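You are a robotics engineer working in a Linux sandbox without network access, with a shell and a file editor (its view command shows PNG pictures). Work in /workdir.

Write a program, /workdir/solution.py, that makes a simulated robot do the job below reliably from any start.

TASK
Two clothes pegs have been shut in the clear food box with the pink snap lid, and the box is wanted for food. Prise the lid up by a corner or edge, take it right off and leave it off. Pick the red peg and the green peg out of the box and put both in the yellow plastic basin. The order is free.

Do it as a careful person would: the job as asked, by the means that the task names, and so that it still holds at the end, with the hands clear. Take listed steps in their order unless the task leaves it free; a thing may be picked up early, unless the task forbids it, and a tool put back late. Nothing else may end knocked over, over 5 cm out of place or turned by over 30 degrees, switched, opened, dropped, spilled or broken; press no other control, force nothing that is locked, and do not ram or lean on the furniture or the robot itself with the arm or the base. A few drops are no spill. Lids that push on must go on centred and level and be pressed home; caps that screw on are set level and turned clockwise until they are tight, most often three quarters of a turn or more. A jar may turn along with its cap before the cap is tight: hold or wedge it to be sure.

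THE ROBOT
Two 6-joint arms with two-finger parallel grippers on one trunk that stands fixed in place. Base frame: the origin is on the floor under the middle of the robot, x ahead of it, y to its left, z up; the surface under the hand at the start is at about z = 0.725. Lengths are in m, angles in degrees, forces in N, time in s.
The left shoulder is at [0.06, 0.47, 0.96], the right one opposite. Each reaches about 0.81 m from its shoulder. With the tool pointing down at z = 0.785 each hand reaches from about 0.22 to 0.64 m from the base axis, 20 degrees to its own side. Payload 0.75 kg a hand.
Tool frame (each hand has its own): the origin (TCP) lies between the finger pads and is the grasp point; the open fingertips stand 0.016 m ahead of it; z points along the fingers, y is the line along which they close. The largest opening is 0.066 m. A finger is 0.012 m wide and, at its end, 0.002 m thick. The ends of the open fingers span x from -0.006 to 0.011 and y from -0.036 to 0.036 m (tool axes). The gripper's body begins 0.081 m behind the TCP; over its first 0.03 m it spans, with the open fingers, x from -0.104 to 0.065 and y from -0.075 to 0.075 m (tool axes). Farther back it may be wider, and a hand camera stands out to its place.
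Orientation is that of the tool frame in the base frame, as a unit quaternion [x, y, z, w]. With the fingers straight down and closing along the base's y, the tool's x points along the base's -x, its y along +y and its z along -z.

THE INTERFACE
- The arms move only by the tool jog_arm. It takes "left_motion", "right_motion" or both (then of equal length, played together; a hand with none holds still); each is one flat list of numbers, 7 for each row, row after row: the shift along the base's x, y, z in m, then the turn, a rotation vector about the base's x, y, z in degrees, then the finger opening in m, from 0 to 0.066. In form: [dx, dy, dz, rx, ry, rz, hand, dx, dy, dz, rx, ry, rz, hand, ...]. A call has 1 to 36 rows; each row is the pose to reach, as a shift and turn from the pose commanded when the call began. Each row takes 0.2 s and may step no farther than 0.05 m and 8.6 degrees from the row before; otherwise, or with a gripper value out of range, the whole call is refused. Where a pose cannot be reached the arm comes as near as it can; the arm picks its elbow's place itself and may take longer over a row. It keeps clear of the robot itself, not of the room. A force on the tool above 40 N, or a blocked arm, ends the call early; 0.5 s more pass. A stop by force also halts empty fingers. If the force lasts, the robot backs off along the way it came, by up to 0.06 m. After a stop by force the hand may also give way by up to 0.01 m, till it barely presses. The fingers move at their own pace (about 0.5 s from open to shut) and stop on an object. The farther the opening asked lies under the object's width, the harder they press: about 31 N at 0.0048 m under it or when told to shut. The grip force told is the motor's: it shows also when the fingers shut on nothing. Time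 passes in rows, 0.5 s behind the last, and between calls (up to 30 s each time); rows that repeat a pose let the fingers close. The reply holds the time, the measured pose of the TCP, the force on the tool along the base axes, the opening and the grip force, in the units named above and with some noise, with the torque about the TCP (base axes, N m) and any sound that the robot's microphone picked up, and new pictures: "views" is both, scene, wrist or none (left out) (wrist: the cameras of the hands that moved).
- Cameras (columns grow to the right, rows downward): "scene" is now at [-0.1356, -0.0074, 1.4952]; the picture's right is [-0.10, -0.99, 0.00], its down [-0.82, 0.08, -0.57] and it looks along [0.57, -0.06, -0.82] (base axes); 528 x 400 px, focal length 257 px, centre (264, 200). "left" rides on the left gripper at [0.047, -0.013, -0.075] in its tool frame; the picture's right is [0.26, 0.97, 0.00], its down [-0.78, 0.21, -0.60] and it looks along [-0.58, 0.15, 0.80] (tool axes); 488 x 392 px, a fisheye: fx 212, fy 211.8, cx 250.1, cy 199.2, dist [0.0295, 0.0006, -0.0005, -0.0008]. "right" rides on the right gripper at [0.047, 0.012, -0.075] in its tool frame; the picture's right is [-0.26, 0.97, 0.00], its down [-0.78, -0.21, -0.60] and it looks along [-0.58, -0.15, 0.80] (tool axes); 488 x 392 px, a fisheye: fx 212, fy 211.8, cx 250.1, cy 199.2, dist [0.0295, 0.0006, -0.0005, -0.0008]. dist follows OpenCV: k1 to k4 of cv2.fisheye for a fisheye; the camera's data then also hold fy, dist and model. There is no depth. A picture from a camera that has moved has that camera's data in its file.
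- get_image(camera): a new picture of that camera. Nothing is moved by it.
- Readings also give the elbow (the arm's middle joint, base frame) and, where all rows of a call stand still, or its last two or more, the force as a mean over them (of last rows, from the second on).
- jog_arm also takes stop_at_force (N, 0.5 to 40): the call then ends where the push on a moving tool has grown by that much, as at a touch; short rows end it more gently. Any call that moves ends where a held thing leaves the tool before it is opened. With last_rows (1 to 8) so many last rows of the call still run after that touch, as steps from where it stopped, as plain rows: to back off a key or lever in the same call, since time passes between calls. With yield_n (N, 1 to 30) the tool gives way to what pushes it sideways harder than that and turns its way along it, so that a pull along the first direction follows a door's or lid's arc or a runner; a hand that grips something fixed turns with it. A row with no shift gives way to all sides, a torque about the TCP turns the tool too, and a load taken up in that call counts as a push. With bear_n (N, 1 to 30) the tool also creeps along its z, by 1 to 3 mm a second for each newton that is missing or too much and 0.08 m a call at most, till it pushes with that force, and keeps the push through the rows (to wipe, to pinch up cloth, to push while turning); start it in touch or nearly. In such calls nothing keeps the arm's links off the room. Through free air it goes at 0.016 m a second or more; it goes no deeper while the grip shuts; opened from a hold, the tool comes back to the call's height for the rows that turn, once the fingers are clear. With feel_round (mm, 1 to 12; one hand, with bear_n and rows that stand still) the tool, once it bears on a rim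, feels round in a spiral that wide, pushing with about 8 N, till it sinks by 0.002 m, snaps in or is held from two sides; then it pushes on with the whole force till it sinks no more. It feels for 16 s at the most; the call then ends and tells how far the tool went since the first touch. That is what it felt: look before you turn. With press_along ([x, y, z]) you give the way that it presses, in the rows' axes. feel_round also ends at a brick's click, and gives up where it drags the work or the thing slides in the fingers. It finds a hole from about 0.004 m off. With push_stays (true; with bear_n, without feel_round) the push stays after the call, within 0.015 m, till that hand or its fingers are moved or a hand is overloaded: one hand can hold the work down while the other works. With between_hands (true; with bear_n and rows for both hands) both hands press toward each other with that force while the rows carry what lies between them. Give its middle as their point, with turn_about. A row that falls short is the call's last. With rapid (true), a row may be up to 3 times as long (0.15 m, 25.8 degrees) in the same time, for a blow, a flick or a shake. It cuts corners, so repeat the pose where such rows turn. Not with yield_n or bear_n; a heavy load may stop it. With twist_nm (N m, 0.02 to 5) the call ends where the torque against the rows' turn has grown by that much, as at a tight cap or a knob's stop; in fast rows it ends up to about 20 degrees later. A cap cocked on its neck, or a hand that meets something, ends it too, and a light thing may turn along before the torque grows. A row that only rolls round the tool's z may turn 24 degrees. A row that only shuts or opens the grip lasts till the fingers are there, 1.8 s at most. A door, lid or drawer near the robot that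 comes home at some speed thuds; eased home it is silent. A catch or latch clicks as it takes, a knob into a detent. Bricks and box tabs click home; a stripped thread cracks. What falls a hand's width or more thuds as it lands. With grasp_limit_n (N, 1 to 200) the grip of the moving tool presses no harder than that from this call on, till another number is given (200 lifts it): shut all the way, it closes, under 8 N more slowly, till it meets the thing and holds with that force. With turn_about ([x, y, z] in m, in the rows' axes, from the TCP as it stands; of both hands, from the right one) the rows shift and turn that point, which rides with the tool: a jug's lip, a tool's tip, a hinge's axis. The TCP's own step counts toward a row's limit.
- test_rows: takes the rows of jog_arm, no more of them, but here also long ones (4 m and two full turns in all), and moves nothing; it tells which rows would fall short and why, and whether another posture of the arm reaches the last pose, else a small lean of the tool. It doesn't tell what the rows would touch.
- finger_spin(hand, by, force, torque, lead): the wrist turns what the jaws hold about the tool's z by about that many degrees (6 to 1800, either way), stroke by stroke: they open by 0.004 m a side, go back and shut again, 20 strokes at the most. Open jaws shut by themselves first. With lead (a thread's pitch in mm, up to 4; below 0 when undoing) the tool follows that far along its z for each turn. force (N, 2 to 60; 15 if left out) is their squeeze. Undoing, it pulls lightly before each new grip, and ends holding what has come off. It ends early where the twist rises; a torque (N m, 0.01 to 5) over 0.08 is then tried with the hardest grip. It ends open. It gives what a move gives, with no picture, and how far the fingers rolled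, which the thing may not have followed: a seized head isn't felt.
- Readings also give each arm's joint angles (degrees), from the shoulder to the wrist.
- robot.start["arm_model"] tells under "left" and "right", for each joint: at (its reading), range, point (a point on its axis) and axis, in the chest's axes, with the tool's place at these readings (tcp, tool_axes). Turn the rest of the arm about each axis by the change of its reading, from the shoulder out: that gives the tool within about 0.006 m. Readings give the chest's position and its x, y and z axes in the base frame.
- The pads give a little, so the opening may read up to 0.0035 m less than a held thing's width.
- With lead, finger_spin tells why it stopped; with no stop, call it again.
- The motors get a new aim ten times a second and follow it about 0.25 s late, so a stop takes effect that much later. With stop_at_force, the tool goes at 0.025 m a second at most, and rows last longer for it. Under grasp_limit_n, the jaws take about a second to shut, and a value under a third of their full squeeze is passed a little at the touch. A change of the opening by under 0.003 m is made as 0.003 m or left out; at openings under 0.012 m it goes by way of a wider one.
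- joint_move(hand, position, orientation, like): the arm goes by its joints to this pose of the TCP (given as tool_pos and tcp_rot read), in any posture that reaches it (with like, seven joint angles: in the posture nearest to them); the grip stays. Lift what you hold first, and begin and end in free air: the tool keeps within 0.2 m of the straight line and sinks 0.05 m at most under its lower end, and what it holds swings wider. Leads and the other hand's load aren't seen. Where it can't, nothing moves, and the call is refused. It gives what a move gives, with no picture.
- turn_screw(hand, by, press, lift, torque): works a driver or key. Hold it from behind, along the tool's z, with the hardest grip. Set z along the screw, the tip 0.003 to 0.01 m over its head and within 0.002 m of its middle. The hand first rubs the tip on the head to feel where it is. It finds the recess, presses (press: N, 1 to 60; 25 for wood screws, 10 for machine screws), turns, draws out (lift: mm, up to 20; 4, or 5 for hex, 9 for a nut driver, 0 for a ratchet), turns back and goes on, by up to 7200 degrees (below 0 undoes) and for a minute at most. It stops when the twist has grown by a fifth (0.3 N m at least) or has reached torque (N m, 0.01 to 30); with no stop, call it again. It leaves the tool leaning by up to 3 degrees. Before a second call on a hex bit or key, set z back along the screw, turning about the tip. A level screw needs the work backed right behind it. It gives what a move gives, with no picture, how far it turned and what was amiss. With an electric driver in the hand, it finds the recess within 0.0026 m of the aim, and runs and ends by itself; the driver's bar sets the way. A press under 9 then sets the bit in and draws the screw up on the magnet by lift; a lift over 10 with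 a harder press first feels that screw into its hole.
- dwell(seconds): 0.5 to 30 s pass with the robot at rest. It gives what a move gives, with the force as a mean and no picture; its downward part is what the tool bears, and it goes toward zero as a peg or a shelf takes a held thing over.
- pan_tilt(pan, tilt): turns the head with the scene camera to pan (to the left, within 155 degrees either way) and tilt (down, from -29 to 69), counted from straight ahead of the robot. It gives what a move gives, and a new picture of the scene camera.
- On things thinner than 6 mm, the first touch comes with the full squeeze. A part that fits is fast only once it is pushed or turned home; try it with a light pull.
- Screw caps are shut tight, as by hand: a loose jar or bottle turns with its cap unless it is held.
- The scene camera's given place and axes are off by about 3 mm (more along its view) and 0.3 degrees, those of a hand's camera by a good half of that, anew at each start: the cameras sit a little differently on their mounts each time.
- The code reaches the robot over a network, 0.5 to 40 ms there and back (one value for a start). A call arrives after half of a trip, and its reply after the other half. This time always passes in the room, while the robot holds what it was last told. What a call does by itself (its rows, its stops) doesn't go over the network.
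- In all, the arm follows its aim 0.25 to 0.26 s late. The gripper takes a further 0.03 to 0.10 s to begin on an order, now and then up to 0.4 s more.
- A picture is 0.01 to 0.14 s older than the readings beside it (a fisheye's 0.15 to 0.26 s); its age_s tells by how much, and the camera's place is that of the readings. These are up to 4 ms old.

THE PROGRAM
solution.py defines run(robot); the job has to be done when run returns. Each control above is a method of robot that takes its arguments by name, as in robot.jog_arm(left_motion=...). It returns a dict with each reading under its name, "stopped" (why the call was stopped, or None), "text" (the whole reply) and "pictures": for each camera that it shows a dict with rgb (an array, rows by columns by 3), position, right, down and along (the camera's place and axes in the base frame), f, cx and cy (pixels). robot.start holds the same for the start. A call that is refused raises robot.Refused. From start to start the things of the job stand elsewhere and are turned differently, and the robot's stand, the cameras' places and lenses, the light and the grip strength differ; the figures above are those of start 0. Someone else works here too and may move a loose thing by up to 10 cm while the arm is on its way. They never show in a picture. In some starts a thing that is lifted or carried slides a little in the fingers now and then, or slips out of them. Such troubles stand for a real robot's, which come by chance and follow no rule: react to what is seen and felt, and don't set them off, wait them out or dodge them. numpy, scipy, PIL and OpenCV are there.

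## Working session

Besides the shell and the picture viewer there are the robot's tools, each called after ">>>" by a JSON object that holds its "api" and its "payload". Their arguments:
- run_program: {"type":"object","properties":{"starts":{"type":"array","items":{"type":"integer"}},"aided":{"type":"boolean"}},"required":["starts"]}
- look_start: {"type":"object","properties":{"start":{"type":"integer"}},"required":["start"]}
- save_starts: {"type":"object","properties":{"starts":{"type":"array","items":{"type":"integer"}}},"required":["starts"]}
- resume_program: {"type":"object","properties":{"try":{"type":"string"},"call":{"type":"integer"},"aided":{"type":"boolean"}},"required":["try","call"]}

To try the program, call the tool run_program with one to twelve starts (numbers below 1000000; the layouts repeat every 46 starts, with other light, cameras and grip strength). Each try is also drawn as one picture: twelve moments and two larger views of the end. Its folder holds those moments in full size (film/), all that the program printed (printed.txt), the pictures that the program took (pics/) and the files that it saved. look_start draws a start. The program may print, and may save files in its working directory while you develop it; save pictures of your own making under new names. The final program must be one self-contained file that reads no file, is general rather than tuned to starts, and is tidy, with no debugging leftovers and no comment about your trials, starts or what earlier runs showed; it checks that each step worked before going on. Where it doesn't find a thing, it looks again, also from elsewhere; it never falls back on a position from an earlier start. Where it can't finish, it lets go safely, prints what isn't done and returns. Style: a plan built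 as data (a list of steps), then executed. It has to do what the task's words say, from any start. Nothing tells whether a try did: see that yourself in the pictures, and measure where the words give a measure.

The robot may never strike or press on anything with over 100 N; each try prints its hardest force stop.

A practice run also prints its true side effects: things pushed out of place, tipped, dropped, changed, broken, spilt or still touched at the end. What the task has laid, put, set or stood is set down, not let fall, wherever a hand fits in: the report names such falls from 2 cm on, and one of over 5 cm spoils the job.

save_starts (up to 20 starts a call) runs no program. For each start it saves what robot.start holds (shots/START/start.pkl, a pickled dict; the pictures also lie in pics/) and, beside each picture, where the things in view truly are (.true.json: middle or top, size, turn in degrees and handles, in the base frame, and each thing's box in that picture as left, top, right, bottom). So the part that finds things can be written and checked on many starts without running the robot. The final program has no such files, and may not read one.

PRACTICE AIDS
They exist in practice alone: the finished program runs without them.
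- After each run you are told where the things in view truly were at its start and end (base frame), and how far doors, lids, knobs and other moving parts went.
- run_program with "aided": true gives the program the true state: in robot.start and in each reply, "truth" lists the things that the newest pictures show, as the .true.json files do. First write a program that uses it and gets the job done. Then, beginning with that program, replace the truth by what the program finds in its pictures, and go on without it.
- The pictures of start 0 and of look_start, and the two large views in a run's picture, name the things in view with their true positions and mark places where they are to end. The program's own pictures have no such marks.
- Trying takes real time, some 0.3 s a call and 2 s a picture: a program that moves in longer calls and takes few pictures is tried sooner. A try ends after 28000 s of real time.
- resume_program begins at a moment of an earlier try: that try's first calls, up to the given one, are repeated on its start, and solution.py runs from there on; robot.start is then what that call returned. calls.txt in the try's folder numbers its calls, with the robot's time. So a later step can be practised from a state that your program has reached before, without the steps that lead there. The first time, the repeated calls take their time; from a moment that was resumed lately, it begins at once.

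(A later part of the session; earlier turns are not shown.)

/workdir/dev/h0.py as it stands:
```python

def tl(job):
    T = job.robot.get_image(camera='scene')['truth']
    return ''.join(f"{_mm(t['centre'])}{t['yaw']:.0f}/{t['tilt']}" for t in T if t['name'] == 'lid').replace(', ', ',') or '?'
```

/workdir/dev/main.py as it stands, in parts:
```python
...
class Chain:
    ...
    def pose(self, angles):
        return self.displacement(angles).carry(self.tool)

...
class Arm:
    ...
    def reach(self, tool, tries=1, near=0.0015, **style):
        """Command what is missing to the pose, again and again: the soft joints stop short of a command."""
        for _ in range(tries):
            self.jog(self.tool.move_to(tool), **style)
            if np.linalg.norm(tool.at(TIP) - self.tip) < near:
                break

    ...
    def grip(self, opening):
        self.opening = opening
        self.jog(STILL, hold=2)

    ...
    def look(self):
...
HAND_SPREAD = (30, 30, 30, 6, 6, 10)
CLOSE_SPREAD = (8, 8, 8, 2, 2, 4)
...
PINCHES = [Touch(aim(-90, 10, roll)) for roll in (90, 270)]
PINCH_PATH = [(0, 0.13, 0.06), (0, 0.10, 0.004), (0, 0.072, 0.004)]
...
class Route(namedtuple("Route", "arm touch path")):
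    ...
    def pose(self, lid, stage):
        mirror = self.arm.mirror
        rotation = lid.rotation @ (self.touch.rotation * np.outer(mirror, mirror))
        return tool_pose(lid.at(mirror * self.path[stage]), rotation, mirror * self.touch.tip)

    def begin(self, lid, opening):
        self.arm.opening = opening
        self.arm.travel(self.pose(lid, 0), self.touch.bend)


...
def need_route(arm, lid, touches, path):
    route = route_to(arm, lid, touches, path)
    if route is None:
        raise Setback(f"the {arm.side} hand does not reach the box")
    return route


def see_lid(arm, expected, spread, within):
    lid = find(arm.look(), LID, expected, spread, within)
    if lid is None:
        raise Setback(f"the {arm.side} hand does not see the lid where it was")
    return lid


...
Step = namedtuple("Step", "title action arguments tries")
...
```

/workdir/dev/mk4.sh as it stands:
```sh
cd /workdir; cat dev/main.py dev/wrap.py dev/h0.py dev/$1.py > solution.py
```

```bash
cd /workdir && grep -v "swing<\|travel<park" runs/070_start238/log.txt | cut -c1-175 | sed -e 's/| basin[^|]*//; s/| peg[^|]*//g' | awk '/CLAMP/{f=1} f' | head -58; echo ....244; grep -v "swing<\|travel<park" runs/070_start244/log.txt | cut -c1-175 | sed -e 's/| basin[^|]*//; s/| peg[^|]*//g' | grep -A40 -m1 "travel<begin l.*0.03" | head -36
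```

```text
  CLAMP 28 [[6.0, 27.0, 2.0], [5.0, 2.0, -5.0]]
[94.7] grip<prise_lid l [0, 0, 0] -> [379, 320, 797] F [1, 23, 3] 0.021 q  pop 
[96.2] grip<prise_lid l [0, 0, 0] -> [379, 320, 798] F [4, 24, 2] 0.0275 q   
[97.7] jog_both<prise_lid l [13, 23, -1] -> [376, 323, 795] F [5, 1, 3] 0.029 q   
[97.7] jog_both<prise_lid r [17, -22, -58] -> [364, 200, 805] F [0, 2, 12] 0.0659 q   
[98.9] slide<prise_lid r [4, -12, 25] -> [361, 187, 806] F [5, 24, -2] 0.0659 q   
[100.4] slide<prise_lid l [11, 33, 10] -> [378, 353, 799] F [-6, -3, -7] 0.029 q   
[101.7] prise_lid<<module> r [-32, -27, 30] -> [351, 158, 806] F [11, 24, -10] 0.0659 q    (row 4: the arm would meet the robot's body; short by 0.003 m and 0.0 degrees)
[103.0] prise_lid<<module> r [-19, 0, 29] -> [350, 148, 822] F [20, 21, -15] 0.0659 q   
  PIC #12 scene box [372, 250, 789] 88 0 | lid [372, 250, 817] 88 0 
   FIND #12 basin ([409, 34, 778], [0.3, -6.8, -1.0], 'moved', [-91, 34, 2]) 0.1
   FIND #12 lid ([375, 252, 819], [1.6, -2.1, -0.4], 'moved', [-125, 252, 3]) 0.0
[118.6] travel<begin l [-1, 1, -67] -> [371, 143, 867] F [3, -3, 4] 0.036 q   
[119.5] look<see_lid l [0, 0, 0] -> [371, 143, 866] F [2, -4, 5] 0.036 q   
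  PIC #13 left box [372, 250, 789] 88 0 | lid [372, 250, 817] 88 0 
   FIND #13 lid ([375, 250, 824], [0.9, -3.8, -0.8], 'moved', [0, -2, 6]) 0.1
[121.4] shift_box<return_box l [4, 12, -75] -> [373, 153, 791] F [2, -4, 4] 0.036 q   
[122.3] shift_box<return_box l [7, -8, 18] -> [375, 152, 790] F [5, -9, -6] 0.036 q   
[125.8] shift_box<return_box l [-1, 72, 2] -> [375, 221, 796] F [10, -16, -6] 0.036 q   
[126.7] slide<shift_box l [-3, -14, -11] -> [375, 208, 797] F [-10, 13, 3] 0.036 q   
[127.9] shift_box<return_box l [-1, -32, 56] -> [372, 179, 836] F [-1, 1, -7] 0.036 q   
  PIC #14 scene box [372, 300, 789] 89 0 | lid [372, 300, 817] 90 0 
   FIND #14 basin ([409, 34, 778], [0.3, -6.7, -1.2], 'moved', [-91, 34, 2]) 0.1
   FIND #14 lid ([375, 303, 818], [1.8, -2.1, 1.8], 'moved', [-125, 303, 2]) 0.0
[137.2] travel<begin l [0, 0, -58] -> [369, 430, 887] F [1, 2, 4] 0.032 q   
[138.1] look<see_lid l [0, 0, 0] -> [369, 430, 885] F [0, 0, 5] 0.032 q   
  PIC #15 left box [372, 300, 789] 89 0 | lid [372, 300, 817] 90 0 
   FIND #15 lid ([361, 309, 818], [1.6, 3.2, -2.2], 'moved', [-14, 5, -1]) 0.1
[139.7] lift_lid<remove_lid l [0, -22, -62] -> [365, 408, 823] F [-9, -2, 7] 0.032 q   
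[141.6] lift_lid<remove_lid l [-1, -28, 7] -> [364, 381, 822] F [8, 5, -10] 0.032 q   
[143.2] grip<lift_lid l [0, 0, 0] -> [364, 381, 822] F [7, 4, -9] 0.0 q   
[145.1] grip<lift_lid l [0, 0, 0] -> [364, 381, 822] F [0, 0, 0] 0.032 q   
take the lid off: the fingers did not get the loose lid
[146.6] regroup<<module> l [6, 52, 11] -> [368, 429, 831] F [-3, -4, -6] 0.032 q   
  PIC #16 scene box [372, 300, 789] 89 0 | lid [372, 300, 817] 90 0 
   FIND #16 basin ([409, 34, 778], [0.3, -6.7, -1.0], 'moved', [-91, 34, 2]) 0.1
   FIND #16 lid ([376, 303, 818], [2.0, -2.1, 1.7], 'moved', [-124, 303, 2]) 0.0
[156.5] travel<begin l [0, 0, -58] -> [369, 431, 885] F [4, 2, 5] 0.032 q   
[157.5] look<see_lid l [0, 0, 0] -> [368, 430, 884] F [4, 2, 5] 0.032 q   
  PIC #17 left box [372, 300, 789] 89 0 | lid [372, 300, 817] 90 0 
   FIND #17 lid ([361, 307, 817], [1.4, 3.2, -2.0], 'moved', [-14, 3, -2]) 0.1
[159.1] lift_lid<remove_lid l [-1, -24, -62] -> [364, 407, 823] F [-8, -3, 8] 0.032 q   
[160.8] lift_lid<remove_lid l [1, -28, 8] -> [364, 379, 823] F [10, 5, -11] 0.032 q   
[162.5] grip<lift_lid l [0, 0, 0] -> [364, 378, 823] F [7, 4, -10] 0.0 q   
[164.4] grip<lift_lid l [0, 0, 0] -> [364, 378, 823] F [2, 1, 0] 0.032 q   
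take the lid off: the fingers did not get the loose lid
[166.0] regroup<<module> l [4, 51, 11] -> [366, 425, 831] F [-3, -3, -6] 0.032 q   
  PIC #18 scene box [372, 300, 789] 89 0 | lid [372, 300, 817] 90 0 
   FIND #18 basin ([409, 34, 778], [0.0, -6.8, 2.3], 'moved', [-91, 34, 2]) 0.1
   FIND #18 lid ([375, 303, 818], [1.9, -2.1, 1.6], 'moved', [-125, 303, 2]) 0.0
[175.9] travel<begin l [0, 0, -57] -> [369, 430, 886] F [-1, -1, 5] 0.032 q   
[176.8] look<see_lid l [0, 0, 0] -> [368, 430, 885] F [-2, -1, 6] 0.032 q   
  PIC #19 left box [372, 300, 789] 89 0 | lid [372, 300, 817] 90 0 
   FIND #19 lid ([361, 306, 817], [1.4, 3.3, -2.2], 'moved', [-14, 3, -2]) 0.0
[178.4] lift_lid<remove_lid l [-1, -24, -63] -> [365, 406, 822] F [-8, -2, 7] 0.032 q   
[180.2] lift_lid<remove_lid l [0, -28, 8] -> [364, 378, 821] F [10, 5, -12] 0.032 q   
[181.7] grip<lift_lid l [0, 0, 0] -> [364, 377, 821] F [7, 5, -11] 0.0 q   
[184.0] grip<lift_lid l [0, 0, 0] -> [364, 377, 821] F [-1, 0, 0] 0.032 q   
....244
[65.4] travel<begin l [3, -2, -58] -> [509, 229, 881] F [-14, 2, 5] 0.0322 q   
[66.3] look<see_lid l [0, 0, 0] -> [510, 229, 880] F [-14, 1, 5] 0.0322 q   
  PIC #7 left box [513, 98, 789] 91 0 | lid [513, 98, 817] 90 0 
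   FIND #7 lid ([497, 99, 816], [1.3, 0.1, -3.4], 'moved', [-14, -1, -2]) 0.1
[68.0] lift_lid<remove_lid l [-3, -30, -58] -> [504, 199, 822] F [-14, 3, 8] 0.0322 q   
[69.7] lift_lid<remove_lid l [-3, -28, -2] -> [501, 171, 820] F [-12, 4, 8] 0.0322 q   
[71.2] grip<lift_lid l [0, 0, 0] -> [502, 170, 820] F [-14, 4, 7] 0.0 q   
[72.8] grip<lift_lid l [0, 0, 0] -> [502, 170, 820] F [-12, 4, 8] 0.032 q   
take the lid off: the fingers did not get the loose lid
[74.3] regroup<<module> l [7, 50, 21] -> [506, 218, 824] F [13, -3, -12] 0.032 q   
  PIC #8 scene box [513, 94, 789] 91 0 
   FIND #8 basin ([567, -182, 779], [-7.4, 0.8, 165.4], 'moved', [67, -182, 3]) 0.1
   FIND #8 lid ([512, 96, 818], [0.6, -1.0, 1.0], 'moved', [12, 96, 2]) 0.0
[84.7] travel<begin l [2, -2, -58] -> [507, 226, 881] F [-14, 2, 6] 0.032 q   
[85.6] look<see_lid l [0, 0, 0] -> [507, 226, 880] F [-13, 2, 7] 0.032 q   
  PIC #9 left box [513, 94, 789] 91 0 | lid [513, 94, 817] 90 0 
   FIND #9 lid ([497, 91, 815], [1.0, 0.2, -3.4], 'moved', [-15, -5, -3]) 0.1
[87.3] lift_lid<remove_lid l [-3, -35, -61] -> [503, 189, 818] F [-14, 3, 8] 0.032 q   
[88.3] lift_lid<remove_lid l [2, 2, 14] -> [502, 190, 817] F [3, -1, -7] 0.032 q   
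[89.2] lift_lid<remove_lid l [0, 1, 3] -> [503, 190, 818] F [14, -4, -13] 0.032 q   
[90.9] lift_lid<remove_lid l [0, -31, 5] -> [500, 164, 820] F [-3, 2, -7] 0.032 q   
[92.5] grip<lift_lid l [0, 0, 0] -> [502, 164, 822] F [-3, 2, 0] 0.0088 q   
[94.6] slide<lift_lid l [-2, 0, 61] -> [505, 162, 883] F [16, -3, -10] 0.0086 q   
[97.5] lay_lid<remove_lid l [-114, 224, 3] -> [394, 384, 895] F [12, 3, -9] 0.0086 q   
[100.3] lay_lid<remove_lid l [0, 3, -116] -> [390, 387, 789] F [-8, -4, 8] 0.0086 q   
[101.2] lay_lid<remove_lid l [2, -1, -7] -> [392, 387, 782] F [-9, -2, 9] 0.0086 q   
[102.7] grip<lay_lid l [0, 0, 0] -> [393, 388, 780] F [-1, 0, 4] 0.0157 q   
[104.1] lay_lid<remove_lid l [1, -3, -8] -> [391, 384, 765] F [10, 4, -12] 0.0157 q   
[105.6] lay_lid<remove_lid l [0, 0, -18] -> [390, 386, 743] F [8, 4, -12] 0.0157 q   
[106.7] lay_lid<remove_lid l [0, -2, -7] -> [392, 386, 736] F [10, 3, -12] 0.0157 q   
[108.3] grip<lay_lid l [0, 0, 0] -> [392, 385, 737] F [5, 0, -8] 0.0253 q   
[109.8] slide<lay_lid l [6, 32, 9] -> [392, 412, 742] F [-3, -2, -10] 0.0258 q   
  PIC #10 scene box [513, 94, 789] 91 0 | lid [406, 318, 730] 95 0
   FIND #10 basin ([567, -182, 779], [-7.4, 0.8, 165.5], 'moved', [67, -182, 3]) 0.1
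   FIND #10 lid ([397, 314, 743], [-1.0, 2.6, 4.1], 'moved', [-103, 314, -33]) 0.1
[119.7] travel<go_over l [0, -2, -39] -> [487, 117, 890] F [3, -2, 5] 0.0258 q   
```

```bash
cd /workdir && ls runs/070_start238/film runs/070_start238/pics | head -60; cat dev/show.py | head -40
```

```text
runs/070_start238/film:
00_0s.png
01_13s.png
02_37s.png
03_54s.png
04_75s.png
05_92s.png
06_115s.png
07_133s.png
08_161s.png
09_182s.png
10_222s.png
11_247s.png

runs/070_start238/pics:
000_left.json
000_left.png
000_right.json
000_right.png
000_scene.json
000_scene.png
006_scene.json
006_scene.png
010_left.json
010_left.png
021_scene.json
021_scene.png
025_left.json
025_left.png
036_scene.json
036_scene.png
040_left.json
040_left.png
051_scene.json
051_scene.png
058_right.json
058_right.png
062_right.json
062_right.png
069_left.json
069_left.png
072_left.json
072_left.png
102_scene.json
102_scene.png
106_left.json
106_left.png
117_scene.json
117_scene.png
121_left.json
121_left.png
132_scene.json
132_scene.png
136_left.json
136_left.png
147_scene.json
147_scene.png
151_left.json
151_left.png
161_scene.json
import sys,numpy as np
from PIL import Image,ImageDraw
# usage: show.py out scale cols file[:l,t,r,b] ...
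out,S,cols=sys.argv[1],float(sys.argv[2]),int(sys.argv[3]); ims=[]
import pickle
for a in sys.argv[4:]:
    f,*c=a.split(':')
    im=Image.fromarray(pickle.load(open(f,'rb'))['pic']['rgb']) if f.endswith('.pkl') else Image.open(f).convert('RGB')
    if c: im=im.crop([int(v) for v in c[0].split(',')])
    im=im.resize((int(im.width*S),int(im.height*S)),Image.BICUBIC)
    ImageDraw.Draw(im).text((3,3),'/'.join(f.split('/')[-3:]),fill=(0,255,0))
    ims.append(im)
w=max(i.width for i in ims);h=max(i.height for i in ims)
M=Image.new('RGB',(w*cols,h*((len(ims)+cols-1)//cols)))
for k,i in enumerate(ims): M.paste(i,(k%cols*w,k//cols*h))
M.save(out)
```

View /workdir/runs/070_start238/film.png

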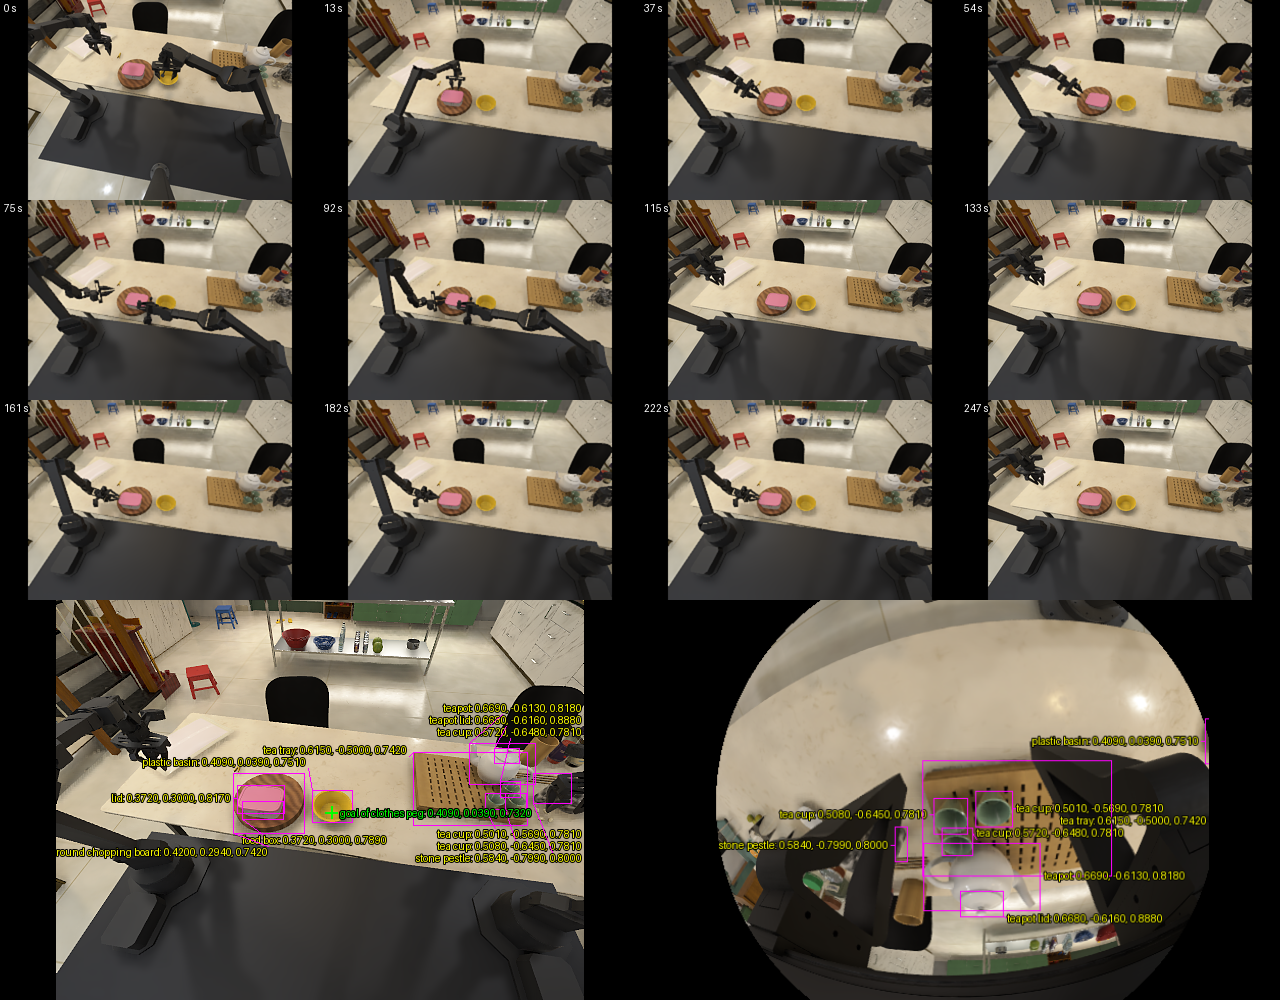

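```bash
cd /workdir && grep -n "" runs/070_start238/calls.txt | sed -n '95,128p' | tr '\n' ';' | cut -c1-900; cat > dev/h14.py <<'E'
def test(job):
    left = job.left
    job.lid_state = 'loose'
    pinch = need_route(left, job.lid, PINCHES, PINCH_PATH)
    pinch.begin(job.lid, 0.032)
    lid = see_lid(left, job.lid, HAND_SPREAD, 0.05)
    left.reach(pinch.pose(lid, 1), tries=3, near=0.002, pace=0.02)
    see_lid(left, lid, CLOSE_SPREAD, 0.05)
    left.reach(pinch.pose(lid, 2), tries=3, near=0.002, pace=0.006)
    left.look()
    left.grip(0.016); left.look()
    left.grip(0); left.look()
PLAN = [Step("find", survey, (), 1), Step("test", test, (), 1)]
E
sh dev/mk4.sh h14
```

```text
95:95 127.9 s jog_arm;96:96 129.2 s jog_arm;97:97 131.4 s joint_move;98:98 132.3 s jog_arm;99:99 133.3 s pan_tilt;100:100 136.1 s joint_move;101:101 137.2 s jog_arm;102:102 138.1 s jog_arm;103:103 138.1 s get_image;104:104 139.7 s jog_arm;105:105 141.6 s jog_arm;106:106 143.2 s jog_arm;107:107 145.1 s jog_arm;108:108 146.6 s jog_arm;109:109 148.1 s jog_arm;110:110 150.8 s joint_move;111:111 151.7 s jog_arm;112:112 152.7 s pan_tilt;113:113 155.4 s joint_move;114:114 156.5 s jog_arm;115:115 157.5 s jog_arm;116:116 157.5 s get_image;117:117 159.1 s jog_arm;118:118 160.8 s jog_arm;119:119 162.5 s jog_arm;120:120 164.4 s jog_arm;121:121 166.0 s jog_arm;122:122 167.5 s jog_arm;123:123 170.1 s joint_move;124:124 171.0 s jog_arm;125:125 172.0 s pan_tilt;126:126 174.8 s joint_move;127:127 175.9 s jog_arm;128:128 176.8 s jog_arm;
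```

>>> {"api": "resume_program", "payload": {"try": "070_start238", "call": 99, "aided": true}}

```text
start 238: the program ran to its end; ended at 150 s after 20 calls; force stops 0; side effects: none; picture: runs/071_start238/film.png
truly, at the start (base frame, m): food box middle [0.4, 0.294, 0.789], turned 90.0 degrees; plastic basin middle [0.409, 0.039, 0.751], turned -100.0 degrees; lid middle [0.4, 0.294, 0.816], turned 90.0 degrees; round chopping board middle [0.42, 0.294, 0.742], turned 90.0 degrees; clothes peg middle [0.601, 0.488, 0.73], turned 90.0 degrees; clothes peg jaw middle [0.601, 0.499, 0.73], turned to -0.0 degrees (shut 0.0, open 26.0)
truly, at the end (base frame, m): food box middle [0.373, 0.301, 0.789], turned 89.0 degrees; clothes peg middle [0.364, 0.295, 0.769], turned 89.0 degrees; plastic basin middle [0.409, 0.039, 0.751], turned -100.0 degrees; clothes peg middle [0.39, 0.315, 0.769], turned 89.0 degrees; clothes peg jaw middle [0.389, 0.326, 0.769], turned to -0.0 degrees (shut 0.0, open 26.0); lid middle [0.373, 0.301, 0.817], turned 89.0 degrees; clothes peg jaw middle [0.364, 0.306, 0.769], turned to -0.0 degrees (shut 0.0, open 26.0); round chopping board middle [0.42, 0.294, 0.742], turned 90.0 degrees; tea cup middle [0.501, -0.569, 0.781], turned 90.0 degrees; tea cup middle [0.508, -0.645, 0.781], turned 90.0 degrees; tea cup middle [0.572, -0.648, 0.781], turned 90.0 degrees; teapot lid middle [0.668, -0.616, 0.888], turned -120.0 degrees; tea tray middle [0.615, -0.5, 0.742], turned 87.0 degrees; teapot middle [0.669, -0.613, 0.818], turned -120.0 degrees; stone pestle middle [0.584, -0.799, 0.8], turned 90.0 degrees
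truly, parts that move: clothes peg jaw turns from 0 (shut) to 26 (open) degrees: -0 at the start, -0 to -0 on the way, -0 at the end; clothes peg jaw turns from 0 (shut) to 26 (open) degrees: -0 at the start, -0 to -0 on the way, -0 at the end; clothes peg jaw turns from 0 (shut) to 26 (open) degrees: -0 at the start, -0 to -0 on the way, -0 at the end
Done: the lid is off and both pegs are in the basin.
```

```bash
cd /workdir && cut -c1-175 runs/071_start238/log.txt | sed -e 's/| basin[^|]*//; s/| peg[^|]*//g'; python3 dev/show.py /tmp/a.png 1.3 2 runs/071_start238/p0{2,3,4,6}.pkl
```

```text
  PIC #1 scene box [373, 301, 789] 89 0 | lid [373, 301, 817] 89 0
   FIND #1 basin ([409, 35, 778], [0.0, -6.8, 1.7], 'moved', [-91, 35, 2]) 0.1
   FIND #1 lid ([377, 304, 818], [1.9, -1.9, 0.5], 'moved', [-123, 304, 2]) 0.1
[137.9] swing<travel l JM -> [373, 432, 941] F [3, 0, 3] 0.0363 q [-29, 21, 120, 60, 98, 122]  
[139.0] travel<begin l [4, 2, -58] -> [374, 431, 885] F [-9, -5, 5] 0.0323 q   
[139.9] look<see_lid l [0, 0, 0] -> [375, 432, 884] F [-8, -4, 6] 0.0323 q   
  PIC #2 left box [373, 301, 789] 89 0 | lid [373, 301, 817] 89 0
   FIND #2 lid ([363, 308, 817], [1.6, 3.4, -2.6], 'moved', [-14, 4, -1]) 0.1
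[141.6] test<<module> l [-6, -25, -61] -> [367, 409, 824] F [-7, -3, 7] 0.0323 q   
[142.5] look<see_lid l [0, 0, 0] -> [367, 408, 823] F [-7, -1, 7] 0.0323 q   
  PIC #3 left box [373, 301, 789] 89 0 | lid [373, 301, 817] 89 0
   FIND #3 lid ([364, 301, 815], [0.2, 3.2, -5.7], 'moved', [1, -7, -2]) 0.0
[144.3] test<<module> l [0, -28, 8] -> [367, 381, 823] F [8, 6, -11] 0.0323 q   
[145.2] look<test l [0, 0, 0] -> [367, 381, 823] F [6, 3, -9] 0.0323 q   
  PIC #4 left box [373, 301, 789] 89 0 | lid [373, 301, 817] 89 0
[146.8] grip<test l [0, 0, 0] -> [367, 381, 824] F [1, 0, -6] 0.0163 q   
[147.7] look<test l [0, 0, 0] -> [367, 381, 824] F [1, 0, -6] 0.0163 q   
  PIC #5 left box [373, 301, 789] 89 0 | lid [373, 301, 817] 89 0
[149.2] grip<test l [0, 0, 0] -> [367, 380, 824] F [1, 1, -6] 0.0 q   
[150.2] look<test l [0, 0, 0] -> [367, 380, 824] F [1, 1, -6] 0.0 q   
  PIC #6 left box [373, 301, 789] 89 0 | lid [373, 301, 817] 89 0
Done: the lid is off and both pegs are in the basin.
```

View /tmp/a.png

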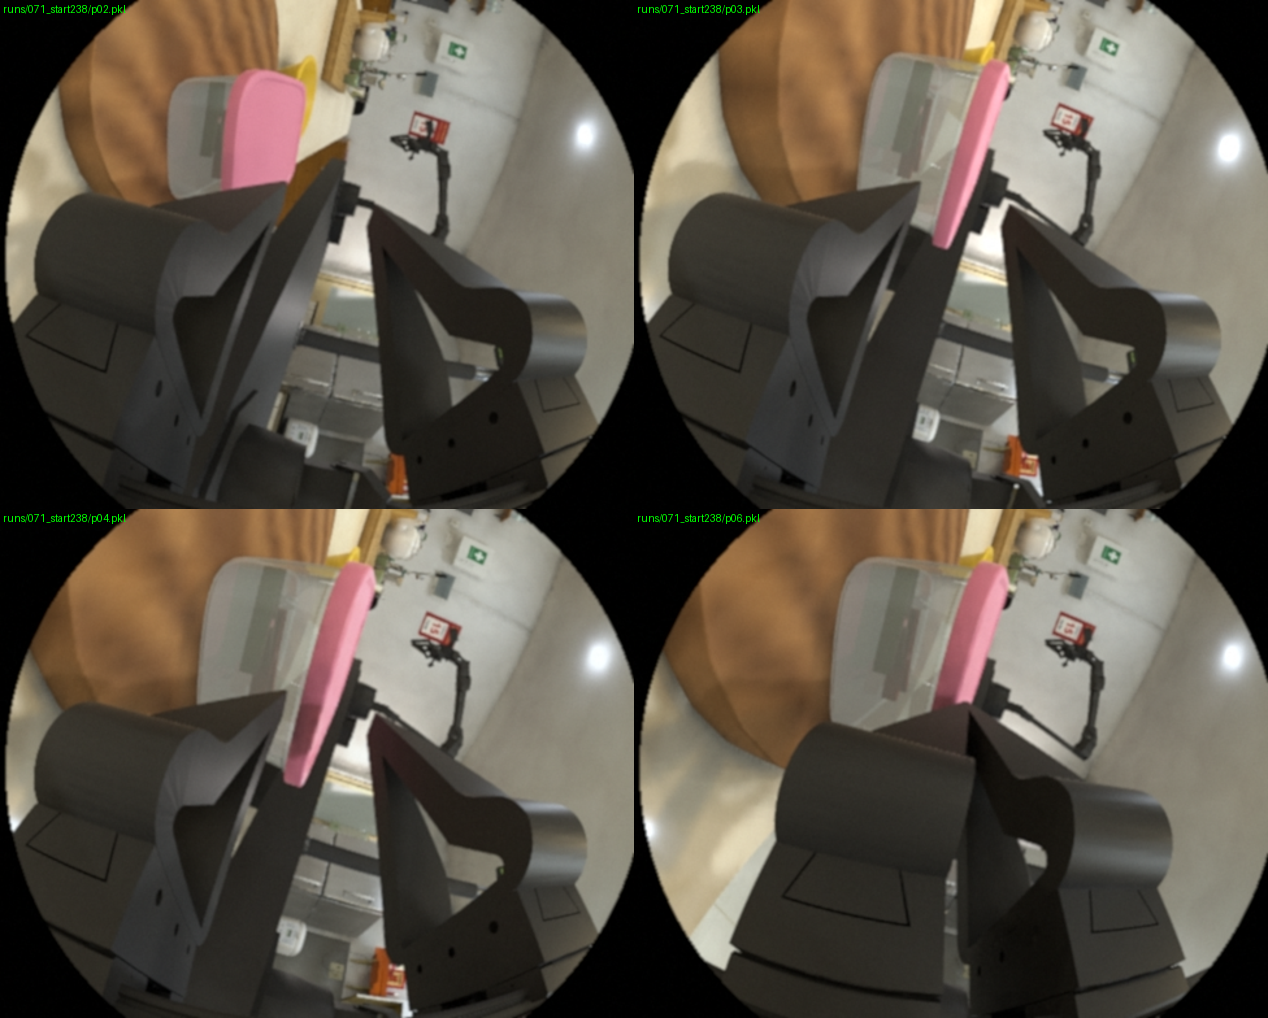

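```bash
cd /workdir && f() { grep -v "swing<" runs/$1/log.txt | cut -c1-165 | sed -e 's/| basin[^|]*//; s/| peg[^|]*//g' | grep -v "FIND.*basin"; }; f 070_start258 | awk '/PIC #6/{f=1} f' | head -48; python3 dev/show.py /tmp/a.png 2 2 runs/070_start258/film/{07,08,09,11}*.png; ls runs/070_start258/film
```

```text
  PIC #6 left box [450, 223, 789] 87 0 | lid [450, 223, 816] 87 0 
   FIND #6 lid ([454, 228, 796], [2.8, 0.5, -3.7], 'moved', [7, 7, -21]) 0.1
[42.3] prise_lid<<module> l [25, -26, -39] -> [465, 337, 851] F [-10, 0, 6] 0.008 q   
[43.2] prise_lid<<module> l [-4, 0, -4] -> [466, 337, 848] F [5, 2, 5] 0.008 q   
[44.1] look<see_lid l [0, 0, 0] -> [466, 337, 848] F [3, 2, 4] 0.008 q   
  PIC #7 left box [450, 223, 789] 87 0 | lid [450, 223, 816] 87 0 
   FIND #7 lid ([452, 229, 799], [3.1, 0.6, -3.9], 'moved', [-3, 1, 2]) 0.0
[46.2] prise_lid<<module> l [1, -12, -62] -> [463, 325, 783] F [-8, 0, 10] 0.008 q   
[47.1] prise_lid<<module> l [7, 2, 14] -> [464, 324, 786] F [-4, -1, -8] 0.008 q   
[48.2] prise_lid<<module> l [-12, -20, -16] -> [461, 307, 783] F [6, 1, 0] 0.008 q   
[49.8] jog_both<clamp_box l [2, -1, 2] -> [460, 307, 782] F [2, 1, -2] 0.008 q   
[49.8] jog_both<clamp_box r [1, 5, 23] -> [422, 186, 809] F [3, 4, 0] 0.066 q   
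[51.3] jog_both<clamp_box l [-3, -5, 0] -> [459, 302, 783] F [2, 2, 1] 0.008 q   
[51.3] jog_both<clamp_box r [-8, 7, 9] -> [416, 189, 810] F [4, 4, -2] 0.066 q   
[52.9] jog_both<clamp_box l [-5, -11, 0] -> [459, 302, 783] F [-1, 13, 2] 0.0076 q   
[52.9] jog_both<clamp_box r [-9, 7, 8] -> [416, 189, 810] F [1, -9, -2] 0.066 q   
[54.5] jog_both<clamp_box l [-5, -10, 0] -> [459, 300, 783] F [-4, 18, 3] 0.008 q   
[54.5] jog_both<clamp_box r [-8, 6, 8] -> [417, 188, 810] F [4, -7, -3] 0.066 q   
[56.0] jog_both<clamp_box l [-5, -9, 0] -> [460, 299, 783] F [0, 25, 1] 0.008 q   
[56.0] jog_both<clamp_box r [0, 0, 0] -> [418, 187, 810] F [4, -8, -2] 0.066 q   
[57.6] jog_both<clamp_box l [-1, -2, 0] -> [460, 297, 783] F [-1, 25, 4] 0.008 q   
[57.6] jog_both<clamp_box r [0, 0, 0] -> [420, 185, 810] F [4, -10, -2] 0.066 q   
[59.1] jog_both<clamp_box l [-1, -2, 0] -> [460, 297, 783] F [0, 27, 4] 0.008 q   
[59.1] jog_both<clamp_box r [0, 0, 0] -> [421, 185, 810] F [4, -11, -2] 0.066 q   
  CLAMP 26 [[0.0, 27.0, 4.0], [4.0, -11.0, -2.0]]
[60.7] grip<prise_lid l [0, 0, 0] -> [460, 296, 784] F [0, 27, 2] 0.02 q   
[62.2] grip<prise_lid l [0, 0, 0] -> [460, 296, 783] F [1, 27, 2] 0.03 q  pop 
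[63.7] grip<prise_lid l [0, 0, 0] -> [460, 296, 783] F [-2, 26, 4] 0.0368 q   
[65.2] jog_both<prise_lid l [18, 40, -2] -> [457, 300, 783] F [3, -6, 3] 0.038 q   
[65.2] jog_both<prise_lid r [24, -25, -49] -> [423, 185, 811] F [-2, -7, 12] 0.066 q   
[66.4] slide<prise_lid r [4, -14, 24] -> [419, 172, 811] F [7, 19, -2] 0.066 q   
[67.9] slide<prise_lid l [5, 31, 0] -> [459, 332, 782] F [-7, -6, 7] 0.0392 q   
[69.5] prise_lid<<module> r [-31, -29, 29] -> [393, 135, 816] F [7, 18, -10] 0.066 q   
[70.6] prise_lid<<module> r [-1, 5, 22] -> [392, 140, 835] F [5, 11, -9] 0.066 q   
[72.3] travel<park l [-3, 0, 168] -> [460, 336, 940] F [2, 0, -8] 0.0392 q   
[77.1] travel<park l [2, 2, 16] -> [317, 572, 978] F [0, -1, -10] 0.0392 q   
[78.4] travel<park r [1, 2, 103] -> [394, 147, 937] F [1, -1, -8] 0.066 q   
[81.8] travel<park r [-2, 0, 10] -> [316, -569, 976] F [12, -4, 2] 0.066 q   
  PIC #8 scene box [455, 254, 789] 92 0 | lid [389, 630, 949] -150 47 
   FIND #8 lid None 0.0
  PIC #9 scene box [455, 254, 789] 92 0 | lid [389, 630, 949] -150 47 
   FIND #9 lid None 0.0
  PIC #10 scene box [455, 254, 789] 92 0 | lid [389, 631, 950] -150 47 
   FIND #10 lid None 0.0
  PIC #11 scene box [455, 254, 789] 92 0 | lid [389, 631, 950] -149 47 
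   FIND #11 lid None 0.1
prise the lid up: the lid and the basin are not both in sight
  PIC #12 scene box [455, 254, 789] 92 0 | lid [389, 631, 950] -149 47 
00_0s.png
01_19s.png
02_40s.png
03_64s.png
04_83s.png
05_89s.png
06_94s.png
07_100s.png
08_106s.png
09_112s.png
10_118s.png
11_122s.png
```

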